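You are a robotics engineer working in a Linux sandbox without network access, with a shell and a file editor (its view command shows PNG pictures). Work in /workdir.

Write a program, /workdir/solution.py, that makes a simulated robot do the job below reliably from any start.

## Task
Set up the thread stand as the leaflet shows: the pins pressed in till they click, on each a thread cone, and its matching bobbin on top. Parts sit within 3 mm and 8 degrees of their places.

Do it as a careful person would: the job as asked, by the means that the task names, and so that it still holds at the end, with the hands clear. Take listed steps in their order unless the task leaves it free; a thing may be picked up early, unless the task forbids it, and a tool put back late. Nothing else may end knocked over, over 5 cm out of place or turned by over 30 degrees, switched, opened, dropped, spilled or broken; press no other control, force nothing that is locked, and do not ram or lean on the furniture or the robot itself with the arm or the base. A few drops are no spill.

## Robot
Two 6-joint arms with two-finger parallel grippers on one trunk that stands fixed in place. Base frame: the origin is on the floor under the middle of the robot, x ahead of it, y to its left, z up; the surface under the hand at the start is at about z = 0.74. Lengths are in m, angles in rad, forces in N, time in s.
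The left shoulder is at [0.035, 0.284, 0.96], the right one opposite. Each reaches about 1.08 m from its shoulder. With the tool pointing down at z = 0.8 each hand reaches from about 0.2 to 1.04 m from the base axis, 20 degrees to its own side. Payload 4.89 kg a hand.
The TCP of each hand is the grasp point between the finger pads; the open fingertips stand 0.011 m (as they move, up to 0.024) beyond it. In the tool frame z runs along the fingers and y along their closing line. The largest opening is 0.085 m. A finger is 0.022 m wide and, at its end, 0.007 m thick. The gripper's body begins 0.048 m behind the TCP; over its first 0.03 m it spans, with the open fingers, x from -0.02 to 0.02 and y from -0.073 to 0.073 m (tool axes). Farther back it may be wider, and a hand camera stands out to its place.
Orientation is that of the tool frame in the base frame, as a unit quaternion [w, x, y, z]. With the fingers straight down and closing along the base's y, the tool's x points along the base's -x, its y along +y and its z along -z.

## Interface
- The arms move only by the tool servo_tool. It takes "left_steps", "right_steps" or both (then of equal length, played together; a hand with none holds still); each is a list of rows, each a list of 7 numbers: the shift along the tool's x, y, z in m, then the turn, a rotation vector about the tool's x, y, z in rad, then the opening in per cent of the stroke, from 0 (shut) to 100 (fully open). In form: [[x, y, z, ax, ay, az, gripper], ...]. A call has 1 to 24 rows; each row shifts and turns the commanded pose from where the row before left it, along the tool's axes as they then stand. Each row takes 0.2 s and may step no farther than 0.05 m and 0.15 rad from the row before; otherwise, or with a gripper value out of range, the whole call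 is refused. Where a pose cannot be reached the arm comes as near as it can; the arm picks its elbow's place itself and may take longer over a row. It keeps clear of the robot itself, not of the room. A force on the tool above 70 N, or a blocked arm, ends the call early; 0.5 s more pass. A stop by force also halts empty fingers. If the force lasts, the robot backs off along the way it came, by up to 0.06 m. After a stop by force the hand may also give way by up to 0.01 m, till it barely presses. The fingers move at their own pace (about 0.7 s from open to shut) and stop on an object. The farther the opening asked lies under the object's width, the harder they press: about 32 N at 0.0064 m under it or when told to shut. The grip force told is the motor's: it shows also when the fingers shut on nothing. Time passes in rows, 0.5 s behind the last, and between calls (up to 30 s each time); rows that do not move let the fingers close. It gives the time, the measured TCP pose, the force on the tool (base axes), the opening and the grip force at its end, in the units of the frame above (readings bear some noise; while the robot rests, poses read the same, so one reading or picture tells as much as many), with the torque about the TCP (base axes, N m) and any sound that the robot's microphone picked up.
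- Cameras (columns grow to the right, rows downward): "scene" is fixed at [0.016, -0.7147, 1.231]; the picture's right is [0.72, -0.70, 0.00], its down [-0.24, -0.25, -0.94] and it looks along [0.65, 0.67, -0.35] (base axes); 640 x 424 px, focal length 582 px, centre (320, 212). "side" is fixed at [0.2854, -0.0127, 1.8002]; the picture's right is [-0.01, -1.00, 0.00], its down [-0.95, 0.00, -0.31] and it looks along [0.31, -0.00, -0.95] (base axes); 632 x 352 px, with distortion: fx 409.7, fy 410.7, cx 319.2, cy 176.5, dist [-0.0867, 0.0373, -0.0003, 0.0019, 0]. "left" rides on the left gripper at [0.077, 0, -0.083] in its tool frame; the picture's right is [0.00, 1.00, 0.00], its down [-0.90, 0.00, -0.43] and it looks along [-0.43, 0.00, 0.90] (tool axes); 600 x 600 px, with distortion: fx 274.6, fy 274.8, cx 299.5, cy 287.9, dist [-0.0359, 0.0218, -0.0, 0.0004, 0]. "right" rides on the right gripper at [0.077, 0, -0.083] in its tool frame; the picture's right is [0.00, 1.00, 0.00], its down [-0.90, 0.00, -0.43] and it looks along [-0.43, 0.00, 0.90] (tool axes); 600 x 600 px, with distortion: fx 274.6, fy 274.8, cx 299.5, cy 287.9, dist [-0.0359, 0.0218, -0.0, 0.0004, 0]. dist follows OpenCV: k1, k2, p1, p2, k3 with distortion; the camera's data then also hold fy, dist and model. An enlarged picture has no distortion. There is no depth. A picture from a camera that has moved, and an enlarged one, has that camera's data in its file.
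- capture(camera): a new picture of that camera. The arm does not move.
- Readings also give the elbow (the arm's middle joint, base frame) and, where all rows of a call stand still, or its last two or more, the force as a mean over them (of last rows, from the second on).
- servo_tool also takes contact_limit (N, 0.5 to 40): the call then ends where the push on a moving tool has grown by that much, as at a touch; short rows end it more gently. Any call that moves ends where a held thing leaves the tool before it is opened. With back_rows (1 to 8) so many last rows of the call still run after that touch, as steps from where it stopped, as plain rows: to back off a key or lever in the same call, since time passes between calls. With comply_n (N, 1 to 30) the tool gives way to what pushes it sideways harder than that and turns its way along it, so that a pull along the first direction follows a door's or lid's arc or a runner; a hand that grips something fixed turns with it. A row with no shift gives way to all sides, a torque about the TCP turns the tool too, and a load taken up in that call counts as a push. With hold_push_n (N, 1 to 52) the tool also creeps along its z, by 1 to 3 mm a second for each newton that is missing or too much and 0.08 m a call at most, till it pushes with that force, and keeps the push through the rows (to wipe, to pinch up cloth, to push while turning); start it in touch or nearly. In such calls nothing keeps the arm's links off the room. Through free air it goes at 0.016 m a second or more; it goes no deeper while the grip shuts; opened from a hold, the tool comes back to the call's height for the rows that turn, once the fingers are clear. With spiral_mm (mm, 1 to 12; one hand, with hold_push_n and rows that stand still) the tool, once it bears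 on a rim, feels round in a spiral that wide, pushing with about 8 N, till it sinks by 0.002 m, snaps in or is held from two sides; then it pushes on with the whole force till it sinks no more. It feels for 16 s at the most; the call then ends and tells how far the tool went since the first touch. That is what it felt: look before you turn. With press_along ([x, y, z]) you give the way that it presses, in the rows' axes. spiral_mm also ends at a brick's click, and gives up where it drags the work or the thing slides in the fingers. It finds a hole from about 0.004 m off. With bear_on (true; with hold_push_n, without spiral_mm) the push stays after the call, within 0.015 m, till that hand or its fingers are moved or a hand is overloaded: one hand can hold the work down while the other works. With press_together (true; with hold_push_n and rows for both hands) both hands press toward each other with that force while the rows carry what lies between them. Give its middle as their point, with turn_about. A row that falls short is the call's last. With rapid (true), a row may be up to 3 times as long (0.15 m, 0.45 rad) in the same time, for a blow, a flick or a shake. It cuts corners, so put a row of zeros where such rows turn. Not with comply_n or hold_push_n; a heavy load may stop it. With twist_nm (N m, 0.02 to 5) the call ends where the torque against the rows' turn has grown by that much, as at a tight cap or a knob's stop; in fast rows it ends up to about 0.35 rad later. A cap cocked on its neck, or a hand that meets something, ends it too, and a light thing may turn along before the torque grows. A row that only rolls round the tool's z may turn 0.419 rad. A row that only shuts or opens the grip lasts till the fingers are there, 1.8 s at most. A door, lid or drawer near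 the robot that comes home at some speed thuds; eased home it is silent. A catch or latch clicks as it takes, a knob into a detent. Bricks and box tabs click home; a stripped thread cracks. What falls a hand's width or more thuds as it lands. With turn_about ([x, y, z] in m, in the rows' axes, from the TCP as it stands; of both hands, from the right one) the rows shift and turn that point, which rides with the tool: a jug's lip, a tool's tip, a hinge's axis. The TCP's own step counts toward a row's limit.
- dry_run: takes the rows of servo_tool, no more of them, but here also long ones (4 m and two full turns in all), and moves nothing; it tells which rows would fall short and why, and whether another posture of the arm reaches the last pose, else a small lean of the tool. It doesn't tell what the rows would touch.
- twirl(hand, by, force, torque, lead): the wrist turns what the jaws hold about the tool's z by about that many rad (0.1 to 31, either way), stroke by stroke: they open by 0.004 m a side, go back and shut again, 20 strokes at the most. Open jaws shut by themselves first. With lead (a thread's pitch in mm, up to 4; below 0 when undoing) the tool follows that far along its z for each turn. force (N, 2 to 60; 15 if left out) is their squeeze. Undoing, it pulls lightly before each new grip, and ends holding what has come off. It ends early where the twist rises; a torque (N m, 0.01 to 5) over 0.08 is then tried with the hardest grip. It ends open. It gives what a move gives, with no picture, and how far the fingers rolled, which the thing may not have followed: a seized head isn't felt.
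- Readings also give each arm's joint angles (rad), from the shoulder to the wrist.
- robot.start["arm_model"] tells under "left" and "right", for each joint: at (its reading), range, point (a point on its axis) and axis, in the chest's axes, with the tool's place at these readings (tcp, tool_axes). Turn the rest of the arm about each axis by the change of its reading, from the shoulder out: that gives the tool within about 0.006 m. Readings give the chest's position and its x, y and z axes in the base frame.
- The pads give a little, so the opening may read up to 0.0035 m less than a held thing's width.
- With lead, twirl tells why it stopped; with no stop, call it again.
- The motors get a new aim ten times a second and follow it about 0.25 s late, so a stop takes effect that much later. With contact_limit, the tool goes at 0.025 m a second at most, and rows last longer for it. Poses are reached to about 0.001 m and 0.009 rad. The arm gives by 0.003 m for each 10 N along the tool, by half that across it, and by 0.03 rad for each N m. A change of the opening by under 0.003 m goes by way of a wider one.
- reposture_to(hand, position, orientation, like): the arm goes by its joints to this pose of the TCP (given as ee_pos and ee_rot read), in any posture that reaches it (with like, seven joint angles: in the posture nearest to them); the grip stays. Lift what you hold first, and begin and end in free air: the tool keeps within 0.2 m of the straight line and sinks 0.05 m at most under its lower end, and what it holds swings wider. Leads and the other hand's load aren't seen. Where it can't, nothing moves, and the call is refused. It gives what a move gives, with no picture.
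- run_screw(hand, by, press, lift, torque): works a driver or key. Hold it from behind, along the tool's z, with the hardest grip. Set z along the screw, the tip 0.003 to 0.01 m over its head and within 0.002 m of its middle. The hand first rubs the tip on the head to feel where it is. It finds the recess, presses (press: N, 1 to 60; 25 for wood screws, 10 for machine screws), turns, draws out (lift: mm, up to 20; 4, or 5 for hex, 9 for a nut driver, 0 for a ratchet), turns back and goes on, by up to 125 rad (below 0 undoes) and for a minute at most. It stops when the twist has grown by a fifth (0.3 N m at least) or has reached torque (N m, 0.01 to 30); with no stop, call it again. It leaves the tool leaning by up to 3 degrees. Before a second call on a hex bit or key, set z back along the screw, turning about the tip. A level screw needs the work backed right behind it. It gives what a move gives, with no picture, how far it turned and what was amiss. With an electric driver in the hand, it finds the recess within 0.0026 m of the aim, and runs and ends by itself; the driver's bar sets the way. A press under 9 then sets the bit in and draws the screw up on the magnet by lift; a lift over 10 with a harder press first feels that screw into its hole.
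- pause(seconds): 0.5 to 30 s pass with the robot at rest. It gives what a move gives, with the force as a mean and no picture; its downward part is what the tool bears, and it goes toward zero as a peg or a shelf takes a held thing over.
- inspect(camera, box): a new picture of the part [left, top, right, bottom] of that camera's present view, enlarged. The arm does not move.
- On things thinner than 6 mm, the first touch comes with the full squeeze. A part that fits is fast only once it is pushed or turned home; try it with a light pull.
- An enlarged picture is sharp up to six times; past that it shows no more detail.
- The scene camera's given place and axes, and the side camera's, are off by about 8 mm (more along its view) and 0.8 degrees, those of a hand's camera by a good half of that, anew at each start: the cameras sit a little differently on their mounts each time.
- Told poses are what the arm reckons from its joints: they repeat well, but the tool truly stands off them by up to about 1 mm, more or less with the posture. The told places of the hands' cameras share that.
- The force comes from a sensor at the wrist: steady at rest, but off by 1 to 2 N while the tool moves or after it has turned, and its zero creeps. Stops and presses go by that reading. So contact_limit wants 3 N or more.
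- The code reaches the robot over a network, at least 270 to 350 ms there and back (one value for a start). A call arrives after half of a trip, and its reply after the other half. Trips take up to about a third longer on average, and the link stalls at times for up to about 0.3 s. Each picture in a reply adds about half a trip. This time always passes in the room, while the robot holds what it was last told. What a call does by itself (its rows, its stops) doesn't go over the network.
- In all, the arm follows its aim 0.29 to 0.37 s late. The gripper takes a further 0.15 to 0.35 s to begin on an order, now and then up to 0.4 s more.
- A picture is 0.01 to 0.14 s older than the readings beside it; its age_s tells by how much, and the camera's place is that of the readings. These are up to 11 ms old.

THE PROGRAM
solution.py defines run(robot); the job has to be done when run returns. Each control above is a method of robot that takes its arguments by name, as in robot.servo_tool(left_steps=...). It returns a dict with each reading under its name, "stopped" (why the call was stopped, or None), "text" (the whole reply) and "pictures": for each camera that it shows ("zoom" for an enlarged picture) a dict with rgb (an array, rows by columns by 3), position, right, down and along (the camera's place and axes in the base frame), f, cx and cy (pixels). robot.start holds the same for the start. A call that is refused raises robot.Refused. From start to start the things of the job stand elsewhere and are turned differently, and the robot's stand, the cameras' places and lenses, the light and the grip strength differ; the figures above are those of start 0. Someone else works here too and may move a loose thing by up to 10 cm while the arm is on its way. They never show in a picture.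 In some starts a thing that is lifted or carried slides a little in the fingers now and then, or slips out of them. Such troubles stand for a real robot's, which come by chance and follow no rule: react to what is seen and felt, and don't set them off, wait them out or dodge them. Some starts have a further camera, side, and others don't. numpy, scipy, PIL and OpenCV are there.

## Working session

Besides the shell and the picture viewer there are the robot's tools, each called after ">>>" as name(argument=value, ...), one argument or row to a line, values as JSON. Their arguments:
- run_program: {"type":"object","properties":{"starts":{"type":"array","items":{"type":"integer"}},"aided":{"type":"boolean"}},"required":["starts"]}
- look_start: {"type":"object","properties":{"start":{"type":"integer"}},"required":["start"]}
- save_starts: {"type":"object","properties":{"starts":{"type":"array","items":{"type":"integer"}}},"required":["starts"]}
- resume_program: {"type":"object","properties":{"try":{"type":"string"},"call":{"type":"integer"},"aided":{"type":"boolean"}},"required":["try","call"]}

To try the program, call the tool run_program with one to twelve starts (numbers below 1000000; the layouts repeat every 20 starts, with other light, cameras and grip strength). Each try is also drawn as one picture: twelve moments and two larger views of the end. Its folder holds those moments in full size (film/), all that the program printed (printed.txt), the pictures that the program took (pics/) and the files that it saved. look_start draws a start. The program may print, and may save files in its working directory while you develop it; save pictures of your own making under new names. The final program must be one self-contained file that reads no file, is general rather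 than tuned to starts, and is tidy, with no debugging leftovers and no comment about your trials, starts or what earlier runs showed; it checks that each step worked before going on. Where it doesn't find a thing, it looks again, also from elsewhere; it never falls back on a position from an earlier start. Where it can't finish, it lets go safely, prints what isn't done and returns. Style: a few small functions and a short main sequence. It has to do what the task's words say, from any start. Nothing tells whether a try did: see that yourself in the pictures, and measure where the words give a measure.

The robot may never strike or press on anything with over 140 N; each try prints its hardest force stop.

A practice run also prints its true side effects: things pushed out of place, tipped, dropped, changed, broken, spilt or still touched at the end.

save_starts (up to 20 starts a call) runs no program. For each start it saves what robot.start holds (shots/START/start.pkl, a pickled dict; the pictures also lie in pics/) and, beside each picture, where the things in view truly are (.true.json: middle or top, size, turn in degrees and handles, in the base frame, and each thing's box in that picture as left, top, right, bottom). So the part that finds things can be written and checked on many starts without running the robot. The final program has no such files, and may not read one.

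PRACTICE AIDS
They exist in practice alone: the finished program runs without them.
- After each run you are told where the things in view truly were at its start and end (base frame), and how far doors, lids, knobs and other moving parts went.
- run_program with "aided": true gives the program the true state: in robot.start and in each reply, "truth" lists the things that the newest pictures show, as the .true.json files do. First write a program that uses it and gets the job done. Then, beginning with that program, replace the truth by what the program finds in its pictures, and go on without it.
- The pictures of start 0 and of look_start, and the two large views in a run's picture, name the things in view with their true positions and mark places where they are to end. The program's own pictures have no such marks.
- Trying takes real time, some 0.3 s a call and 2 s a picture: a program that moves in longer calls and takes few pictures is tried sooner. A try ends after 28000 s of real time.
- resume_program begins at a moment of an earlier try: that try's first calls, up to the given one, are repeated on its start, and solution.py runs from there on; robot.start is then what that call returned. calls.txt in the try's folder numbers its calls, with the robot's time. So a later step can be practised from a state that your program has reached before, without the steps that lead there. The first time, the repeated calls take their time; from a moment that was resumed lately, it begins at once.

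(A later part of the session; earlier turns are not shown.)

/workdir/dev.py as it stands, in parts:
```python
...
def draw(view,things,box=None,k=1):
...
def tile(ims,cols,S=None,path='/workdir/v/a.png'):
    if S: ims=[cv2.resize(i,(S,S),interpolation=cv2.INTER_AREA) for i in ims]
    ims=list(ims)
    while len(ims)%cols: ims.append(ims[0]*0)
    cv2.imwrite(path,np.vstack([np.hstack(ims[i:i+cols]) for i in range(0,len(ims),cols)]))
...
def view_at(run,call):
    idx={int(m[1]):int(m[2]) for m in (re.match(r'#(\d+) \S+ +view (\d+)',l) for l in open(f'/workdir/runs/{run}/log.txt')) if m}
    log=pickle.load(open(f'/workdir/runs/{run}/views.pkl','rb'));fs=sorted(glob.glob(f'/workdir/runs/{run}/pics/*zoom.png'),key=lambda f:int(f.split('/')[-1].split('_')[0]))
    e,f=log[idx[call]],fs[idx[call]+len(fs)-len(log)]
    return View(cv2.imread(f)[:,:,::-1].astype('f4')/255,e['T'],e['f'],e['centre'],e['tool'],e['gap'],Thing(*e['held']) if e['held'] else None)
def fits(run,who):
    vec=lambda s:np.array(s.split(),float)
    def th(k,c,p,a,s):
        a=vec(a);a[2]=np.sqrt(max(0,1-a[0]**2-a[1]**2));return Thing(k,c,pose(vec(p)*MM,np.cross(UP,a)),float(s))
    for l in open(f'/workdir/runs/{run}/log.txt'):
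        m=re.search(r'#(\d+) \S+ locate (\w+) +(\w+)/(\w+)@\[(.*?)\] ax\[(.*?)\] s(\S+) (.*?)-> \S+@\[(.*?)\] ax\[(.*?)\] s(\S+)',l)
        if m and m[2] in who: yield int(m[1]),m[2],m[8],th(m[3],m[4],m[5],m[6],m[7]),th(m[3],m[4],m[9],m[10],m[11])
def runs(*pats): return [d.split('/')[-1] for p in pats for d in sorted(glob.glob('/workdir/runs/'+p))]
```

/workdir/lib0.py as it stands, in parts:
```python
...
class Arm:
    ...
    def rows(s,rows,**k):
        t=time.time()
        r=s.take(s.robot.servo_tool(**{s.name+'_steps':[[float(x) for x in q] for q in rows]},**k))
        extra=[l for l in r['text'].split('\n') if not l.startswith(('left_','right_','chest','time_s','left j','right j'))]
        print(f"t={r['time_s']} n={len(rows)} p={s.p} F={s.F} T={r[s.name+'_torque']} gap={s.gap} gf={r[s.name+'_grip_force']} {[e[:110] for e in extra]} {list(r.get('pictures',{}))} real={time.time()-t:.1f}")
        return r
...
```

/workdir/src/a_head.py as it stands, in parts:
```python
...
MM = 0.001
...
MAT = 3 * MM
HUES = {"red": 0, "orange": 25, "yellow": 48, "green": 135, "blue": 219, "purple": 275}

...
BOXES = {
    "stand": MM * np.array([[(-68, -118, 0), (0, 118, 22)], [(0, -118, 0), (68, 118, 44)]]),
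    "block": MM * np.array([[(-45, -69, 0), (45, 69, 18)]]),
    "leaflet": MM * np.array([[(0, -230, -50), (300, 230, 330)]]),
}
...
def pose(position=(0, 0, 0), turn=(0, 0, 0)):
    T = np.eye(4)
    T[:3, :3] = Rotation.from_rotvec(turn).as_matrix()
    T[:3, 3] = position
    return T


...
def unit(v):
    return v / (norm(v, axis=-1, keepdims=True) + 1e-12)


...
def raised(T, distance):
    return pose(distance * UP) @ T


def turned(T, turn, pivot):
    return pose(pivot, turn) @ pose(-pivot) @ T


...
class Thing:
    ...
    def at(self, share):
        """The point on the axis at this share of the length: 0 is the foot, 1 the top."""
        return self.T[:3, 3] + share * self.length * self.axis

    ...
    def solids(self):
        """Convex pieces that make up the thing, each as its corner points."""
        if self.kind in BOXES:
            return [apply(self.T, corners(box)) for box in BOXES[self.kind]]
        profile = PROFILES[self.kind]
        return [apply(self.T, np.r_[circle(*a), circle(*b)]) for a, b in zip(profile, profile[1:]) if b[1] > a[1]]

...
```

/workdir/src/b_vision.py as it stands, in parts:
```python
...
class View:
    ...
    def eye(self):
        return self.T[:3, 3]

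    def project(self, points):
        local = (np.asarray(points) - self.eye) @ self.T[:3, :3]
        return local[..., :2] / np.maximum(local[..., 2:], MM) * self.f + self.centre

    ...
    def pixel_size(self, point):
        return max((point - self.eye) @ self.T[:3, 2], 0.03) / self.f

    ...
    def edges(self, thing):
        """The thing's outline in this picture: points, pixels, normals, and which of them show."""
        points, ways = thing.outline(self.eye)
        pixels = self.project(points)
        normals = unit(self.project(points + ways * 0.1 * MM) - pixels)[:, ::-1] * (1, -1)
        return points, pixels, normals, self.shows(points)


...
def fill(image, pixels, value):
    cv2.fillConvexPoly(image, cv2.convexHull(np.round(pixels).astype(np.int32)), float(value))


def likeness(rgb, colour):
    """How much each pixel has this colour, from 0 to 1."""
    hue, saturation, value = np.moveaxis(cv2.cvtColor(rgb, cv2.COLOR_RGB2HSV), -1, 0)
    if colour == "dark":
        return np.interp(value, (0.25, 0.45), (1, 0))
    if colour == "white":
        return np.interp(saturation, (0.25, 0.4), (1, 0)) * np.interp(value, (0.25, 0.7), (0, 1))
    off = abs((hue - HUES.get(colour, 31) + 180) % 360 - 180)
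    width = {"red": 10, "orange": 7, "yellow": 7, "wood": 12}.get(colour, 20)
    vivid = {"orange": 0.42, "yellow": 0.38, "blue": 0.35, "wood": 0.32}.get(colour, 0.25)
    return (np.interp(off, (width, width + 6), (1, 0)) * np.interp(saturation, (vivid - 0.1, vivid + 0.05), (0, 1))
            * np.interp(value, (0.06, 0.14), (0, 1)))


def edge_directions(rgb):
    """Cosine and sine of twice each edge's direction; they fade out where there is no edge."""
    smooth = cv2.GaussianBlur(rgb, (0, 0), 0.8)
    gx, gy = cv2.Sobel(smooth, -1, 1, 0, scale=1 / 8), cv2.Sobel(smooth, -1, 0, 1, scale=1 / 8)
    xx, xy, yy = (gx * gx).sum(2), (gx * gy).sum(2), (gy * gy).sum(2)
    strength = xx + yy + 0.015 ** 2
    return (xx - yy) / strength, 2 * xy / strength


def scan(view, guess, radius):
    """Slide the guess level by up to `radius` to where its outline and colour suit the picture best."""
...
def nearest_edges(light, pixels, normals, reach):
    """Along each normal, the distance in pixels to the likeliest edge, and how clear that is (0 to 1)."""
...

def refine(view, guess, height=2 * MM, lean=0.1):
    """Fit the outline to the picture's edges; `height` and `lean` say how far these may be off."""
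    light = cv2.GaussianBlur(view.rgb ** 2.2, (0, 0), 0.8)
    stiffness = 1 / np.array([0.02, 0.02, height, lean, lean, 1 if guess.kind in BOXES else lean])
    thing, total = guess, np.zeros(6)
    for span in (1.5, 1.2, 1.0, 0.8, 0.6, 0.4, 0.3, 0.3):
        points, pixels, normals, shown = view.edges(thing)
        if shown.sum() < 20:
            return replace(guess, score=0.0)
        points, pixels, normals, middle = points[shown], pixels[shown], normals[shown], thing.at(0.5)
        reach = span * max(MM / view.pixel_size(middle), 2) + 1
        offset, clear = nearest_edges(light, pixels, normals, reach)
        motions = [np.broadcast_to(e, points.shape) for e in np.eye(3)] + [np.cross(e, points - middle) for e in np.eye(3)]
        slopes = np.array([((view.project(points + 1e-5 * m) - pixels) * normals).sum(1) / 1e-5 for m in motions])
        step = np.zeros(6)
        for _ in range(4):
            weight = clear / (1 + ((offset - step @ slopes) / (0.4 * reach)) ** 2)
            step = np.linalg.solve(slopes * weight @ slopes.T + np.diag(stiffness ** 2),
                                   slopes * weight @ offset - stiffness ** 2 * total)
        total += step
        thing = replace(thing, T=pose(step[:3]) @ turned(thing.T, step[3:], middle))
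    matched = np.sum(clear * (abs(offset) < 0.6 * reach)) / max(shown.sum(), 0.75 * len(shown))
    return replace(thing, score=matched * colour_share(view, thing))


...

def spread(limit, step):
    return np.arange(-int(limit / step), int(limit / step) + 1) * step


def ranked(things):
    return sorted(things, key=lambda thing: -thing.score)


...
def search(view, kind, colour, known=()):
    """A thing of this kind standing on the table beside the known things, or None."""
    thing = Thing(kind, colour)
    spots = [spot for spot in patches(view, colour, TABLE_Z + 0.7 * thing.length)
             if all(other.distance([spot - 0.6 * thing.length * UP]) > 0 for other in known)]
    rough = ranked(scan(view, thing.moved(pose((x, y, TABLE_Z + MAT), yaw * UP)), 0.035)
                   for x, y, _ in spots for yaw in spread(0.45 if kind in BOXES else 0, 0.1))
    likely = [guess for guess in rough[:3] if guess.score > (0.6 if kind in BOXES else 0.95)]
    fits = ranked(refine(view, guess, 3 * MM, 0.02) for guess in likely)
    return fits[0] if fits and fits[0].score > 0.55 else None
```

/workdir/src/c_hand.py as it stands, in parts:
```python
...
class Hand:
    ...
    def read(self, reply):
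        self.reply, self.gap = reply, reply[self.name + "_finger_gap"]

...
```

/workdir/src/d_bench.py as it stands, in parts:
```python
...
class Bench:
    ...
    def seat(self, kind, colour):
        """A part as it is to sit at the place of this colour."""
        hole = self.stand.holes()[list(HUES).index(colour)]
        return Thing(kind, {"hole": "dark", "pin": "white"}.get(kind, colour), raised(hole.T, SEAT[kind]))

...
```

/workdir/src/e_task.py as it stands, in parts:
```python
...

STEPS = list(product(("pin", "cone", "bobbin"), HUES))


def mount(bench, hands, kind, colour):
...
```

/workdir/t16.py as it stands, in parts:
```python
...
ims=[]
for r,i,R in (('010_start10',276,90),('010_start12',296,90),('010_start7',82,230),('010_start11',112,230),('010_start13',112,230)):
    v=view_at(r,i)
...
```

```bash
cd /workdir && python - <<'EOF'
p='src/a_head.py';s=open(p).read()
s=s.replace('HUES = {"red": 0, "orange": 25, "yellow": 48, "green": 135, "blue": 219, "purple": 275}',
'''# The leaflet's order of work, and its colours from left to right: upper tier, then lower tier.
COLOURS = ("red", "orange", "yellow", "green", "blue", "purple")
STEPS = list(product(("pin", "cone", "bobbin"), COLOURS))
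# Middle hue and half width in degrees, and least saturation.
HUES = {"red": (-8, 16, 0.25), "orange": (23, 10, 0.42), "yellow": (52, 15, 0.38), "green": (133, 37, 0.25),
        "blue": (219, 19, 0.35), "purple": (283, 36, 0.25), "wood": (31, 13, 0.32)}''')
open(p,'w').write(s)
p='src/d_bench.py';s=open(p).read();s=s.replace("list(HUES).index","COLOURS.index");open(p,'w').write(s)
p='src/e_task.py';s=open(p).read();s=s.replace('''STEPS = list(product(("pin", "cone", "bobbin"), HUES))

''','');open(p,'w').write(s)
p='src/b_vision.py';s=open(p).read()
i=s.index("    off = abs((hue");j=s.index("def edge_directions")
s=s[:i]+'''    middle, width, vivid = HUES[colour]
    return (np.interp(abs((hue - middle + 180) % 360 - 180), (width, width + 4), (1, 0))
            * np.interp(saturation, (vivid - 0.1, vivid + 0.05), (0, 1)) * np.interp(value, (0.06, 0.14), (0, 1)))


'''+s[j:]
i=s.index("def refine(");j=s.index("def spread(")
s=s[:i]+'''def refine(view, guess, sideways, height, lean):
    """Fit the outline to the picture's edges; the score is the share of it that found its edge."""
    light = cv2.GaussianBlur(view.rgb ** 2.2, (0, 0), 0.8)
    stiffness = (3 / np.array([sideways, sideways, height, lean, lean, 1 if guess.kind in BOXES else lean])) ** 2
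    thing, total = guess, np.zeros(6)
    for span in SPANS:
        points, pixels, normals, shown = view.edges(thing)
        if shown.sum() < 20:
            return replace(guess, score=0.0)
        points, pixels, normals, middle = points[shown], pixels[shown], normals[shown], thing.at(0.5)
        reach = span * max(MM / view.pixel_size(middle), 2.5) + 1
        offset, clear = nearest_edges(light, pixels, normals, reach)
        motions = [np.broadcast_to(e, points.shape) for e in np.eye(3)] + [np.cross(e, points - middle) for e in np.eye(3)]
        slopes = np.array([((view.project(points + 1e-5 * m) - pixels) * normals).sum(1) / 1e-5 for m in motions])
        step = np.zeros(6)
        for _ in range(4):
            weight = NEFF * clear / len(clear) / ((0.4 * reach) ** 2 + (offset - step @ slopes) ** 2)
            step = np.linalg.solve(slopes * weight @ slopes.T + np.diag(stiffness), slopes * weight @ offset - stiffness * total)
        total += step
        thing = replace(thing, T=pose(step[:3]) @ turned(thing.T, step[3:], middle))
    return replace(thing, score=np.sum(clear * np.exp(-(1.2 * offset / reach) ** 4)) / max(shown.sum(), 0.75 * len(shown)))


SPANS = (0.8, 0.8, 0.6, 0.5, 0.4, 0.3, 0.3, 0.3)
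NEFF = 10


def has_colour(view, thing):
    inside = np.zeros(view.rgb.shape[:2], np.uint8)
    for solid in thing.solids():
        fill(inside, view.project(solid), 1)
    return inside.any() and likeness(view.rgb[inside > 0][None], thing.colour).mean() > 0.25


def locate(view, guess, sideways=12 * MM, height=2 * MM, lean=0.04):
    """The thing near the guess, which may be off by that much sideways, in height and in lean."""
    middle = guess.at(0.5)
    hinge = unit(np.cross(guess.axis, view.eye - middle))
    if guess is view.held:
        view, hinge = replace(view, held=None), view.tool[:3, 1]
    starts = [raised(turned(guess.T, angle * hinge, middle), up)
              for angle in spread(lean, 2 * MM / max(guess.length, 20 * MM)) for up in spread(height, min(sideways, 3 * MM))]
    rough = ranked(scan(view, replace(guess, T=T), sideways) for T in starts)
    return ranked(refine(view, thing, sideways, height, lean) for thing in rough[:3])[0]


'''+s[j:]
s=s.replace("refine(view, guess, 3 * MM, 0.02) for guess in likely","refine(view, guess, 0.02, 0.02 if kind in BOXES else 4 * MM, 0.02) for guess in likely")
open(p,'w').write(s)
EOF
cat > t18.py <<'EOF'
exec(open('dev.py').read())
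import collections
kind=sys.argv[1];P=eval(sys.argv[2]);rng=np.random.default_rng(0);rows=[];t0=time.time()
exec(sys.argv[3] if len(sys.argv)>3 else '')
for r in runs('009*','010*'):
    for n,who,arg,g,t in fits(r,('aim',)):
        if arg.strip()!='0.006' or t.kind!=kind or (r=='010_start10' and (n>277 or 60<n<75)) or (r=='010_start7' and n in (87,92)): continue
        v=view_at(r,n);g=v.held
        slid={('010_start7',82):-19.5,('010_start11',112):-6}.get((r,n))
        if not slid: v.held=replace(g,T=raised(g.T,rng.uniform(0,.8)*P[1]))
        else: g=replace(g,T=raised(g.T,slid*MM))
        f=locate(v,v.held,*P);e=(f.at(0)-g.at(0))@v.tool[:3,:3]*1000;a=np.degrees((f.axis-g.axis)@v.tool[:3,:3])
        rows.append([f.score,*e,*a[:2]])
        if norm(e)>1.5 or f.score<.7 or slid or norm(a)>1.5: print(r,n,np.array(rows[-1]))
print(kind,len(rows),round((time.time()-t0)/len(rows),2));print(np.percentile(rows,[0,5,50,95,100],axis=0))
EOF
export OMP_NUM_THREADS=1; (python t18.py pin "(2*MM,25*MM,.03)" > o1 & python t18.py bobbin "(1*MM,8*MM,.03)" >o2; wait); cat o1 o2
```

```text
009_start0 48 [ 0.78 -1.71 -0.23  4.07  0.24  0.05]
009_start0 80 [ 0.8  -1.22 -0.19  2.41  1.15  0.02]
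009_start0 96 [ 0.84 -0.82 -0.15  1.89 -0.6  -0.04]
009_start0 132 [ 0.81  0.24 -0.05 -2.61  0.86  0.06]
009_start4 84 [ 0.85 -0.74 -0.04  2.79 -1.27 -0.  ]
009_start4 102 [ 0.79 -1.8   0.09  3.43 -0.1  -0.12]
010_start1 48 [ 0.86 -0.96 -0.14  2.81 -1.1  -0.05]
010_start1 80 [ 0.87 -1.07 -0.15  2.48 -1.09 -0.05]
010_start1 96 [ 0.89 -0.19 -0.18  2.23 -0.94 -0.02]
010_start1 112 [ 0.75 -1.24 -0.17  4.86 -0.93 -0.06]
010_start10 105 [ 0.71 -1.94  0.47  4.73  1.19 -0.06]
010_start10 121 [ 0.75 -1.86  0.47  4.37  0.   -0.11]
010_start10 137 [ 0.76 -2.01  0.33  2.62  1.08  0.16]
010_start10 153 [ 0.84 -1.22  0.3   2.26 -1.15  0.11]
010_start11 48 [ 0.74 -2.67  0.1   5.28  1.02 -0.24]
010_start11 96 [ 0.87 -0.91 -0.05  2.3  -0.93  0.01]
010_start11 112 [ 0.91 -0.01 -0.07  0.12 -0.74  0.03]
010_start11 128 [ 0.79 -1.19  0.04  2.39  1.09 -0.18]
010_start12 64 [ 0.86  1.   -0.01 -2.37  1.03  0.02]
010_start12 96 [ 0.82 -1.28  0.2   2.92  0.22 -0.26]
010_start12 112 [ 0.8  -1.    0.13  2.52  0.11 -0.07]
010_start12 128 [ 0.77 -1.02  0.16  1.69  0.09 -0.26]
010_start13 48 [ 0.82 -1.42  0.    3.11 -1.25 -0.02]
010_start13 64 [ 0.73 -1.83  0.02  4.8   1.14 -0.13]
010_start13 80 [ 0.76 -1.11 -0.    3.02  0.13  0.02]
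010_start13 96 [ 0.83 -0.75 -0.02  3.15 -1.21 -0.02]
010_start13 112 [ 0.7  -1.4  -0.07  3.11  0.02  0.04]
010_start13 128 [ 0.81 -0.76  0.02  2.26 -1.16 -0.06]
010_start2 48 [ 0.78 -2.22  0.22  3.84  0.18 -0.12]
010_start2 80 [ 0.81 -1.25  0.16  2.62  1.39 -0.15]
010_start2 96 [ 0.88 -0.5   0.13  1.9  -0.56  0.04]
010_start2 112 [ 0.77 -1.18  0.12  2.36  1.08  0.08]
010_start2 128 [ 0.77 -1.86  0.19  4.61  1.15 -0.05]
010_start3 48 [ 0.76 -1.8  -0.    4.63 -0.25 -0.32]
010_start3 64 [ 0.75 -1.38 -0.13  1.14  1.17  0.02]
010_start3 83 [ 0.77 -1.62 -0.08  4.93  0.04 -0.18]
010_start3 102 [ 0.84 -0.68 -0.11  3.86 -1.29 -0.08]
010_start3 140 [ 0.75 -1.16 -0.15  1.61  0.99 -0.03]
010_start5 96 [ 0.77 -1.98 -0.    5.37 -0.95  0.04]
010_start6 64 [ 0.79 -1.17 -0.11  4.25  1.11 -0.02]
010_start6 80 [ 0.79 -1.55 -0.07  4.13  0.02 -0.2 ]
010_start6 96 [ 0.78 -1.89 -0.09  4.99  0.21 -0.17]
010_start6 128 [ 0.77 -1.87 -0.14  4.03  0.02 -0.04]
010_start7 50 [ 0.77 -1.29  0.03  3.32  0.24 -0.04]
010_start7 66 [ 0.79 -1.45 -0.03  2.19 -0.82  0.08]
010_start7 82 [ 0.94 -0.26 -0.22 -1.02  0.11  0.15]
010_start7 108 [ 0.82 -0.53 -0.02  1.44 -0.54  0.05]
010_start7 124 [ 0.83 -0.46  0.04  2.34 -1.03  0.02]
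010_start8 64 [ 0.86 -0.26  0.13  1.58 -0.73 -0.03]
010_start8 80 [ 0.86 -1.17  0.1   1.64 -0.39  0.  ]
010_start8 112 [ 0.71 -2.56  0.31  7.21  1.28 -0.11]
010_start8 128 [ 0.71 -2.36  0.16  4.54  0.3  -0.14]
010_start9 48 [ 0.78 -1.88  0.23  4.69  0.19 -0.29]
010_start9 64 [ 0.88 -0.51 -0.    2.2  -1.15  0.04]
010_start9 96 [ 0.8  -2.08  0.14  3.43  1.25 -0.21]
010_start9 112 [ 0.8  -1.44 -0.    4.45 -0.16  0.09]
010_start9 128 [ 0.82 -1.79  0.    3.66 -0.    0.04]
pin 84 0.45
[[ 0.7  -2.67 -0.23 -2.61 -1.29 -0.32]
 [ 0.73 -2.07 -0.17 -0.81 -1.16 -0.24]
 [ 0.83 -0.94 -0.01  2.24  0.01 -0.  ]
 [ 0.91  0.58  0.29  4.92  1.17  0.09]
 [ 0.98  1.    0.47  7.21  1.39  0.16]]
010_start2 335 [ 0.93  0.51  1.65 -0.61 -0.16  0.22]
bobbin 68 0.11
[[ 0.88 -1.01 -0.36 -1.19 -0.16 -0.13]
 [ 0.89 -0.75 -0.28 -0.74 -0.11 -0.08]
 [ 0.93 -0.02  0.02 -0.02 -0.03 -0.  ]
 [ 0.97  0.67  0.3   0.62  0.08  0.1 ]
 [ 0.97  1.05  1.65  1.01  0.11  0.22]]
```

```bash
cd /workdir && cat > t16.py <<'EOF'
exec(open('dev.py').read())
ims=[[],[]]
for r,i in (('010_start8',112),('010_start5',96),('009_start0',48),('010_start10',48)):
    v=view_at(r,i);g=v.held;v.held=None
    t=refine(v,g,.02,.02,.1);print(t.score,(t.at(0)-g.at(0))@v.tool[:3,:3]*1000,np.degrees((t.axis-g.axis)@v.tool[:3,:3]))
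    for k,s in enumerate((.17,.96)):
        c=np.round(v.project(t.at(s))).astype(int);R=55
        sub=replace(v,rgb=np.clip(v.rgb[c[1]-R:c[1]+R,c[0]-R:c[0]+R]*(1+k),0,1),centre=v.centre-c+R)
        ims[k].append(draw(sub,[t],k=4))
tile(ims[0]+ims[1],4)
EOF
python t16.py
```

```text
0.8671332675062309 [0.63 0.15 0.37] [-0.16 -0.06  0.  ]
0.8886632459878749 [-0.21 -0.01  0.59] [0.14 0.02 0.  ]
0.8367020903070366 [-0.14 -0.11  0.5 ] [0. 0. 0.]
0.9554478307965947 [-0.02  0.24 -0.53] [ 0.13  0.07 -0.03]
```

View /workdir/v/a.png

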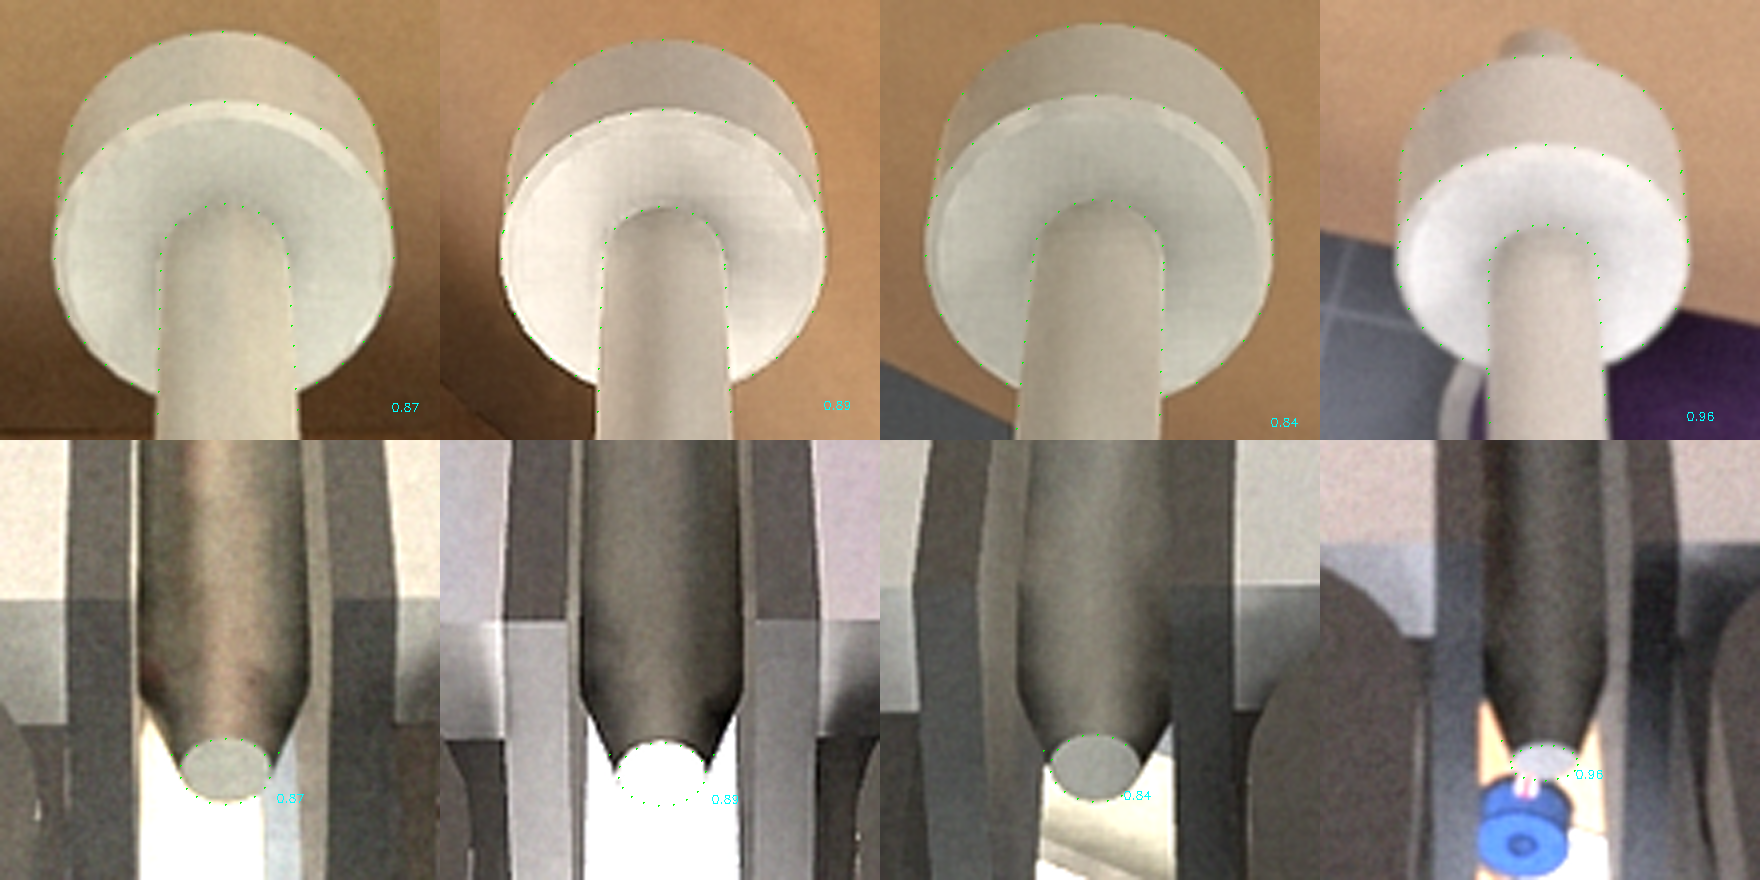

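```bash
cd /workdir && ls && cat src/a_head.py src/b_vision.py
```

```text
ba1.py
cal.pkl
dev.py
leaf.py
lib0.py
m.py
mont.py
o1
o2
p1.py
p2.py
p3.py
p4.py
p5.py
pics
rows12.pkl
rows15.pkl
runs
sh.sh
shots
solution.py
src
start0
stats.py
t1.py
t10.py
t11.py
t12.py
t13.py
t14.py
t15.py
t16.py
t17.py
t18.py
t2.py
t3.py
t4.py
t5.py
t6.py
t7.py
t8.py
t9.py
v
"""Set up the thread stand: press in six pins, put a cone on each, then its bobbin.

All things are found by fitting their outlines to pictures of the hand cameras.
Poses are 4 x 4 matrices in the base frame; a thing's origin is the middle of its foot.
"""
from dataclasses import dataclass, field, replace
from itertools import product

import cv2
import numpy as np
from numpy.linalg import inv, norm
from scipy.optimize import least_squares
from scipy.spatial.transform import Rotation

MM = 0.001
UP = np.array([0.0, 0.0, 1.0])
TABLE_Z = 0.74
MAT = 3 * MM
# The leaflet's order of work, and its colours from left to right: upper tier, then lower tier.
COLOURS = ("red", "orange", "yellow", "green", "blue", "purple")
STEPS = list(product(("pin", "cone", "bobbin"), COLOURS))
# Middle hue and half width in degrees, and least saturation.
HUES = {"red": (-8, 16, 0.25), "orange": (23, 10, 0.42), "yellow": (52, 15, 0.38), "green": (133, 37, 0.25),
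        "blue": (219, 19, 0.35), "purple": (283, 36, 0.25), "wood": (31, 13, 0.32)}

# Turned parts as (radius, height) from foot to top; boards as boxes and holes.
PROFILES = {
    "hole": MM * np.array([(3.5, -0.01), (3.5, 0)]),
    "pin": MM * np.array([(2.2, 0), (3.1, 1.2), (3.1, 12), (8, 12), (8, 20.6), (3, 21), (3, 93), (1.2, 99)]),
    "cone": MM * np.array([(3.5, 0), (21, 0), (21, 4.2), (18.5, 4.8), (16.5, 52), (7.5, 54), (7.5, 56), (3.5, 56)]),
    "bobbin": MM * np.array([(3.5, 0), (12.7, 0), (12.7, 0.9), (11.5, 0.9), (11.5, 10.6), (12.7, 11.5), (3.5, 11.5)]),
}
BOXES = {
    "stand": MM * np.array([[(-68, -118, 0), (0, 118, 22)], [(0, -118, 0), (68, 118, 44)]]),
    "block": MM * np.array([[(-45, -69, 0), (45, 69, 18)]]),
    "leaflet": MM * np.array([[(0, -230, -50), (300, 230, 330)]]),
}
HOLES = {
    "stand": MM * np.array([(x, y, z) for x, z in ((34, 44), (-34, 22)) for y in (74, 0, -74)]),
    "block": MM * np.array([(x, y, 18) for x in (-24, 24) for y in (48, 0, -48)]),
}
# How high over its hole each part's foot sits, and where it first meets the part below it.
SEAT = {"hole": 0, "pin": -12 * MM, "cone": 9 * MM, "bobbin": 65 * MM}
ENTRY = {"pin": 0, "cone": 87 * MM, "bobbin": 87 * MM}
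SUPPORT = {"pin": "hole", "cone": "pin", "bobbin": "cone"}
TRAVEL_Z = TABLE_Z + 0.15


class Unfinished(Exception):
    """The job cannot go on."""


# ---------------------------------------------------------------- geometry

def pose(position=(0, 0, 0), turn=(0, 0, 0)):
    T = np.eye(4)
    T[:3, :3] = Rotation.from_rotvec(turn).as_matrix()
    T[:3, 3] = position
    return T


def apply(T, points):
    return np.asarray(points) @ T[:3, :3].T + T[:3, 3]


def turn_of(T):
    return Rotation.from_matrix(T[:3, :3]).as_rotvec()


def unit(v):
    return v / (norm(v, axis=-1, keepdims=True) + 1e-12)


def circle(radius, height, count=24):
    a = np.arange(count) * 2 * np.pi / count
    return np.c_[radius * np.cos(a), radius * np.sin(a), np.full(count, height)]


def corners(box):
    return np.array(list(product(*np.transpose(box))))


def raised(T, distance):
    return pose(distance * UP) @ T


def turned(T, turn, pivot):
    return pose(pivot, turn) @ pose(-pivot) @ T


def tool_pose(position, yaw=0.0, pitch=0.0, roll=0.0):
    """Fingers down and camera toward the robot at zero angles; pitch raises the camera."""
    return pose(position, yaw * UP) @ pose(turn=(0, np.pi + pitch, 0)) @ pose(turn=(roll, 0, 0))


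@dataclass(eq=False)
class Thing:
    kind: str
    colour: str
    T: np.ndarray = field(default_factory=pose)
    score: float = 0.0

    @property
    def length(self):
        return PROFILES[self.kind][-1, 1] if self.kind in PROFILES else BOXES[self.kind][-1, 1, 2]

    @property
    def axis(self):
        return self.T[:3, 2]

    def at(self, share):
        """The point on the axis at this share of the length: 0 is the foot, 1 the top."""
        return self.T[:3, 3] + share * self.length * self.axis

    def moved(self, T):
        return replace(self, T=T @ self.T)

    def holes(self):
        return [Thing("hole", "dark", self.T @ pose(hole)) for hole in HOLES[self.kind]]

    def solids(self):
        """Convex pieces that make up the thing, each as its corner points."""
        if self.kind in BOXES:
            return [apply(self.T, corners(box)) for box in BOXES[self.kind]]
        profile = PROFILES[self.kind]
        return [apply(self.T, np.r_[circle(*a), circle(*b)]) for a, b in zip(profile, profile[1:]) if b[1] > a[1]]

    def distance(self, points):
        """About how far the nearest of the points stays from the thing."""
        local = apply(inv(self.T), points)
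        if self.kind in BOXES:
            return min(np.maximum(low - local, local - high).max(1).min() for low, high in BOXES[self.kind])
        out, up = np.hypot(local[:, 0], local[:, 1]), local[:, 2]
        return min(np.max([out - radius, up - height, -up], 0).min() for radius, height in PROFILES[self.kind])

    def hides(self, points, eye):
        """For each point, whether the thing stands between it and the eye."""
        steps = np.arange(1, 120, 1.5)[:, None, None] * MM
        ray = apply(inv(self.T), points + steps * unit(eye - points))
        if self.kind in BOXES:
            return np.any([((ray > low) & (ray < high)).all(-1) for low, high in BOXES[self.kind]], (0, 1))
        radius, height = PROFILES[self.kind].T
        return (np.hypot(ray[..., 0], ray[..., 1]) < np.interp(ray[..., 2], height, radius, 0, 0) - 0.05 * MM).any(0)

    def outline(self, eye):
        """Points along the edges that show from the eye, and the edges' directions there."""
        if self.kind in BOXES:
            lines = board_lines(self.kind)
        else:
            lines = turned_lines(PROFILES[self.kind], apply(inv(self.T), eye))
        points = apply(self.T, np.vstack([p for p, _ in lines]))
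        ways = np.vstack([w for _, w in lines]) @ self.T[:3, :3].T
        shown = ~self.hides(points, eye)
        return points[shown], ways[shown]


def rim(radius, height, centre=(0, 0, 0)):
    points = circle(radius, height, int(16 + 2 * radius / MM))
    return points + centre, unit(np.cross(UP, points))


def line(a, b, spacing):
    count = int(norm(b - a) / spacing)
    return a + np.outer((np.arange(count) + 0.5) / max(count, 1), b - a), np.tile(unit(b - a), (count, 1))


def board_lines(kind):
    lines = [rim(3.5 * MM, 0, hole) for hole in HOLES[kind] if kind == "stand"]
    for box in BOXES[kind]:
        top = corners(box)[[1, 3, 7, 5, 1]]
        lines += [line(a, b, 4 * MM) for a, b in zip(top, top[1:])]
    return lines


def turned_lines(profile, eye):
    """The sharp rims of a turned part, and the lines where its flanks turn away from the eye."""
    ways = unit(np.diff(profile, axis=0))
    sharp = np.r_[True, (ways[1:] * ways[:-1]).sum(1) < 0.6, True]
    lines = [rim(*corner) for corner in profile[sharp]]
    for (r0, h0), (r1, h1) in zip(profile, profile[1:]):
        radius = r0 + (r1 - r0) * (eye[2] - h0) / (h1 - h0 + 1e-9)
        if abs(radius) < norm(eye[:2]):
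            for side in (-1, 1):
                a = np.arctan2(eye[1], eye[0]) + side * np.arccos(radius / norm(eye[:2]))
                out = np.array([np.cos(a), np.sin(a), 0])
                lines.append(line(r0 * out + h0 * UP, r1 * out + h1 * UP, 2 * MM))
    return lines


def fingertip(gap):
    """How far the fingertips stand beyond the TCP at this opening."""
    return np.interp(gap / MM, (0, 25, 42, 60, 85), (24, 23.4, 21.7, 18.6, 11)) * MM


def gripper_boxes(gap):
    """Fingers, body and wrist as boxes in the tool frame."""
    g, tip = gap / 2 / MM, fingertip(gap) / MM
    side = np.array([[(-11, g, tip - 41), (11, g + 7, tip)], [(-8, g + 7, tip - 41), (8, g + 13, tip - 6)],
                     [(-15, g, tip - 60), (15, g + 38, tip - 42)], [(-20, 0, -90), (20, g / 4 + 63, -44)]])
    body = [[(-38, -38, -190), (38, 38, -104)], [(-58, -17, -124), (-30, 17, -84)]]
    return MM * np.r_[side, np.sort(side * (1, -1, 1), 1), body]


def gripper_points(gap):
    """Points all through the gripper and its camera, in the tool frame."""
    boxes = np.r_[gripper_boxes(gap), MM * np.array([[(60, -17, -124), (103, 17, -76)]])]
    return np.vstack([list(product(*[np.linspace(a, b, 2 + int((b - a) / (8 * MM))) for a, b in box.T])) for box in boxes])


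# ---------------------------------------------------------------- seeing

@dataclass(eq=False)
class View:
    """A picture with its camera's pose T (x right, y down, z along) and lens."""
    rgb: np.ndarray
    T: np.ndarray
    f: float
    centre: np.ndarray
    tool: np.ndarray
    gap: float
    held: Thing = None

    @property
    def eye(self):
        return self.T[:3, 3]

    def project(self, points):
        local = (np.asarray(points) - self.eye) @ self.T[:3, :3]
        return local[..., :2] / np.maximum(local[..., 2:], MM) * self.f + self.centre

    def rays(self, pixels):
        return np.c_[(pixels - self.centre) / self.f, np.ones(len(pixels))] @ self.T[:3, :3].T

    def pixel_size(self, point):
        return max((point - self.eye) @ self.T[:3, 2], 0.03) / self.f

    def shows(self, points):
        """For each point, whether it is in the picture and not behind the gripper or its load."""
        pixels = self.project(points)
        framed = ((pixels > 2) & (pixels < np.array(self.rgb.shape[1::-1]) - 3)).all(1)
        eye = apply(inv(self.tool), self.eye)
        boxes = gripper_boxes(self.gap) + np.array([[-MM], [MM]])
        cross = (boxes[:, :, None] - eye) / (apply(inv(self.tool), points) - eye + 1e-9)
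        enter, leave = cross.min(1).max(-1), cross.max(1).min(-1)
        clear = ~((enter < leave) & (enter < 1) & (leave > 0)).any(0)
        return framed & clear & (~self.held.hides(points, self.eye) if self.held else True)

    def edges(self, thing):
        """The thing's outline in this picture: points, pixels, normals, and which of them show."""
        points, ways = thing.outline(self.eye)
        pixels = self.project(points)
        normals = unit(self.project(points + ways * 0.1 * MM) - pixels)[:, ::-1] * (1, -1)
        return points, pixels, normals, self.shows(points)


def sample(image, pixels):
    pixels = pixels.astype(np.float32)
    return cv2.remap(image, pixels[..., 0], pixels[..., 1], cv2.INTER_LINEAR, borderMode=cv2.BORDER_REPLICATE)


def fill(image, pixels, value):
    cv2.fillConvexPoly(image, cv2.convexHull(np.round(pixels).astype(np.int32)), float(value))


def likeness(rgb, colour):
    """How much each pixel has this colour, from 0 to 1."""
    hue, saturation, value = np.moveaxis(cv2.cvtColor(rgb, cv2.COLOR_RGB2HSV), -1, 0)
    if colour == "dark":
        return np.interp(value, (0.25, 0.45), (1, 0))
    if colour == "white":
        return np.interp(saturation, (0.25, 0.4), (1, 0)) * np.interp(value, (0.25, 0.7), (0, 1))
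    middle, width, vivid = HUES[colour]
    return (np.interp(abs((hue - middle + 180) % 360 - 180), (width, width + 4), (1, 0))
            * np.interp(saturation, (vivid - 0.1, vivid + 0.05), (0, 1)) * np.interp(value, (0.06, 0.14), (0, 1)))


def edge_directions(rgb):
    """Cosine and sine of twice each edge's direction; they fade out where there is no edge."""
    smooth = cv2.GaussianBlur(rgb, (0, 0), 0.8)
    gx, gy = cv2.Sobel(smooth, -1, 1, 0, scale=1 / 8), cv2.Sobel(smooth, -1, 0, 1, scale=1 / 8)
    xx, xy, yy = (gx * gx).sum(2), (gx * gy).sum(2), (gy * gy).sum(2)
    strength = xx + yy + 0.015 ** 2
    return (xx - yy) / strength, 2 * xy / strength


def scan(view, guess, radius):
    """Slide the guess level by up to `radius` to where its outline and colour suit the picture best."""
    points, ways = guess.outline(view.eye)
    shown = view.shows(points)
    if shown.sum() < 20:
        return replace(guess, score=0.0)
    level, eye = guess.at(0.5)[2], view.eye
    cell = 1.5 * MM if guess.kind in BOXES else max(view.pixel_size(guess.at(0.5)), 0.5 * MM)

    def flat(p):
        return (eye + (p - eye) * (level - eye[2]) / np.minimum(p[:, 2:] - eye[2], -0.02))[:, :2] / cell

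    solids = [flat(solid) for solid in guess.solids()]
    low = np.floor(np.vstack(solids).min(0)) - 5
    size = (np.vstack(solids).max(0) - low).astype(int) + 7
    inside = np.zeros(size[::-1], np.float32)
    for solid in solids:
        fill(inside, solid - low, 1)
    around = cv2.dilate(inside, np.ones((9, 9))) - inside
    template = np.zeros((*inside.shape, 3), np.float32)
    template[..., 2] = 0.5 * inside / inside.sum() - 0.3 * around / around.sum()
    spots = flat(points[shown])
    dx, dy = unit(flat((points + ways * 0.1 * MM)[shown]) - spots).T
    column, row = np.round(spots - low).astype(int).T
    np.add.at(template, (row, column), np.c_[dy * dy - dx * dx, -2 * dx * dy, 0 * dx] / max(len(dx), 0.75 * len(shown)))

    reach = int(radius / cell)
    x, y = np.meshgrid(*[(low[i] + np.arange(-reach, size[i] + reach)) * cell for i in (0, 1)])
    rgb = sample(view.rgb, view.project(np.dstack([x, y, np.full_like(x, level)])))
    features = np.dstack([*edge_directions(rgb), likeness(rgb, guess.colour)]).astype(np.float32)
    _, score, _, best = cv2.minMaxLoc(cv2.matchTemplate(features, template, cv2.TM_CCORR))
    return replace(guess, T=pose(np.r_[(np.array(best) - reach) * cell, 0]) @ guess.T, score=score)


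def nearest_edges(light, pixels, normals, reach):
    """Along each normal, the distance in pixels to the likeliest edge, and how clear that is (0 to 1)."""
    steps = np.arange(-np.ceil(2 * reach) - 2, np.ceil(2 * reach) + 3) / 2
    spots = pixels[:, None] + steps[:, None] * normals[:, None]
    along = (normals[:, ::-1] * (1, -1))[:, None]
    colours = np.mean([sample(light, spots + k * along) for k in (-1.5, 0, 1.5)], 0)
    slope = norm(np.gradient(colours, axis=1) / np.sqrt(colours.mean(1, keepdims=True) + 0.005), axis=2)
    before, here, after = slope[:, :-2], slope[:, 1:-1], slope[:, 2:]
    clear = (here >= before) * (here > after) * here ** 2 / (here ** 2 + 0.012 ** 2)
    best = np.arange(len(pixels)), (clear * here ** 0.5 * np.exp(-(steps[1:-1] / reach) ** 2)).argmax(1)
    exact = steps[1:-1] + 0.25 * (after - before) / np.maximum(2 * here - before - after, 1e-6)
    return np.clip(exact[best], -2 * reach, 2 * reach), clear[best]


def refine(view, guess, sideways, height, lean):
    """Fit the outline to the picture's edges; the score is the share of it that found its edge."""
    light = cv2.GaussianBlur(view.rgb ** 2.2, (0, 0), 0.8)
    stiffness = (3 / np.array([sideways, sideways, height, lean, lean, 1 if guess.kind in BOXES else lean])) ** 2
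    thing, total = guess, np.zeros(6)
    for span in SPANS:
        points, pixels, normals, shown = view.edges(thing)
        if shown.sum() < 20:
            return replace(guess, score=0.0)
        points, pixels, normals, middle = points[shown], pixels[shown], normals[shown], thing.at(0.5)
        reach = span * max(MM / view.pixel_size(middle), 2.5) + 1
        offset, clear = nearest_edges(light, pixels, normals, reach)
        motions = [np.broadcast_to(e, points.shape) for e in np.eye(3)] + [np.cross(e, points - middle) for e in np.eye(3)]
        slopes = np.array([((view.project(points + 1e-5 * m) - pixels) * normals).sum(1) / 1e-5 for m in motions])
        step = np.zeros(6)
        for _ in range(4):
            weight = NEFF * clear / len(clear) / ((0.4 * reach) ** 2 + (offset - step @ slopes) ** 2)
            step = np.linalg.solve(slopes * weight @ slopes.T + np.diag(stiffness), slopes * weight @ offset - stiffness * total)
        total += step
        thing = replace(thing, T=pose(step[:3]) @ turned(thing.T, step[3:], middle))
    return replace(thing, score=np.sum(clear * np.exp(-(1.2 * offset / reach) ** 4)) / max(shown.sum(), 0.75 * len(shown)))


SPANS = (0.8, 0.8, 0.6, 0.5, 0.4, 0.3, 0.3, 0.3)
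NEFF = 10


def has_colour(view, thing):
    inside = np.zeros(view.rgb.shape[:2], np.uint8)
    for solid in thing.solids():
        fill(inside, view.project(solid), 1)
    return inside.any() and likeness(view.rgb[inside > 0][None], thing.colour).mean() > 0.25


def locate(view, guess, sideways=12 * MM, height=2 * MM, lean=0.04):
    """The thing near the guess, which may be off by that much sideways, in height and in lean."""
    middle = guess.at(0.5)
    hinge = unit(np.cross(guess.axis, view.eye - middle))
    if guess is view.held:
        view, hinge = replace(view, held=None), view.tool[:3, 1]
    starts = [raised(turned(guess.T, angle * hinge, middle), up)
              for angle in spread(lean, 2 * MM / max(guess.length, 20 * MM)) for up in spread(height, min(sideways, 3 * MM))]
    rough = ranked(scan(view, replace(guess, T=T), sideways) for T in starts)
    return ranked(refine(view, thing, sideways, height, lean) for thing in rough[:3])[0]


def spread(limit, step):
    return np.arange(-int(limit / step), int(limit / step) + 1) * step


def ranked(things):
    return sorted(things, key=lambda thing: -thing.score)


def patches(view, colour, level):
    """Places, about 5 cm apart, where the picture shows this colour on a level plane."""
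    mask = cv2.erode((likeness(view.rgb, colour) > 0.5).astype(np.uint8), np.ones((3, 3)))
    rays = view.rays(np.argwhere(mask)[:, ::-1])
    spots = view.eye + rays * (level - view.eye[2]) / np.minimum(rays[:, 2:], -0.1)
    _, cell, count = np.unique(np.round(spots[:, :2] / 0.05) @ (1, 1000), return_inverse=True, return_counts=True)
    return [spots[cell == i].mean(0) for i in np.flatnonzero(count > 20)]


def search(view, kind, colour, known=()):
    """A thing of this kind standing on the table beside the known things, or None."""
    thing = Thing(kind, colour)
    spots = [spot for spot in patches(view, colour, TABLE_Z + 0.7 * thing.length)
             if all(other.distance([spot - 0.6 * thing.length * UP]) > 0 for other in known)]
    rough = ranked(scan(view, thing.moved(pose((x, y, TABLE_Z + MAT), yaw * UP)), 0.035)
                   for x, y, _ in spots for yaw in spread(0.45 if kind in BOXES else 0, 0.1))
    likely = [guess for guess in rough[:3] if guess.score > (0.6 if kind in BOXES else 0.95)]
    fits = ranked(refine(view, guess, 0.02, 0.02 if kind in BOXES else 4 * MM, 0.02) for guess in likely)
    return fits[0] if fits and fits[0].score > 0.55 else None
```

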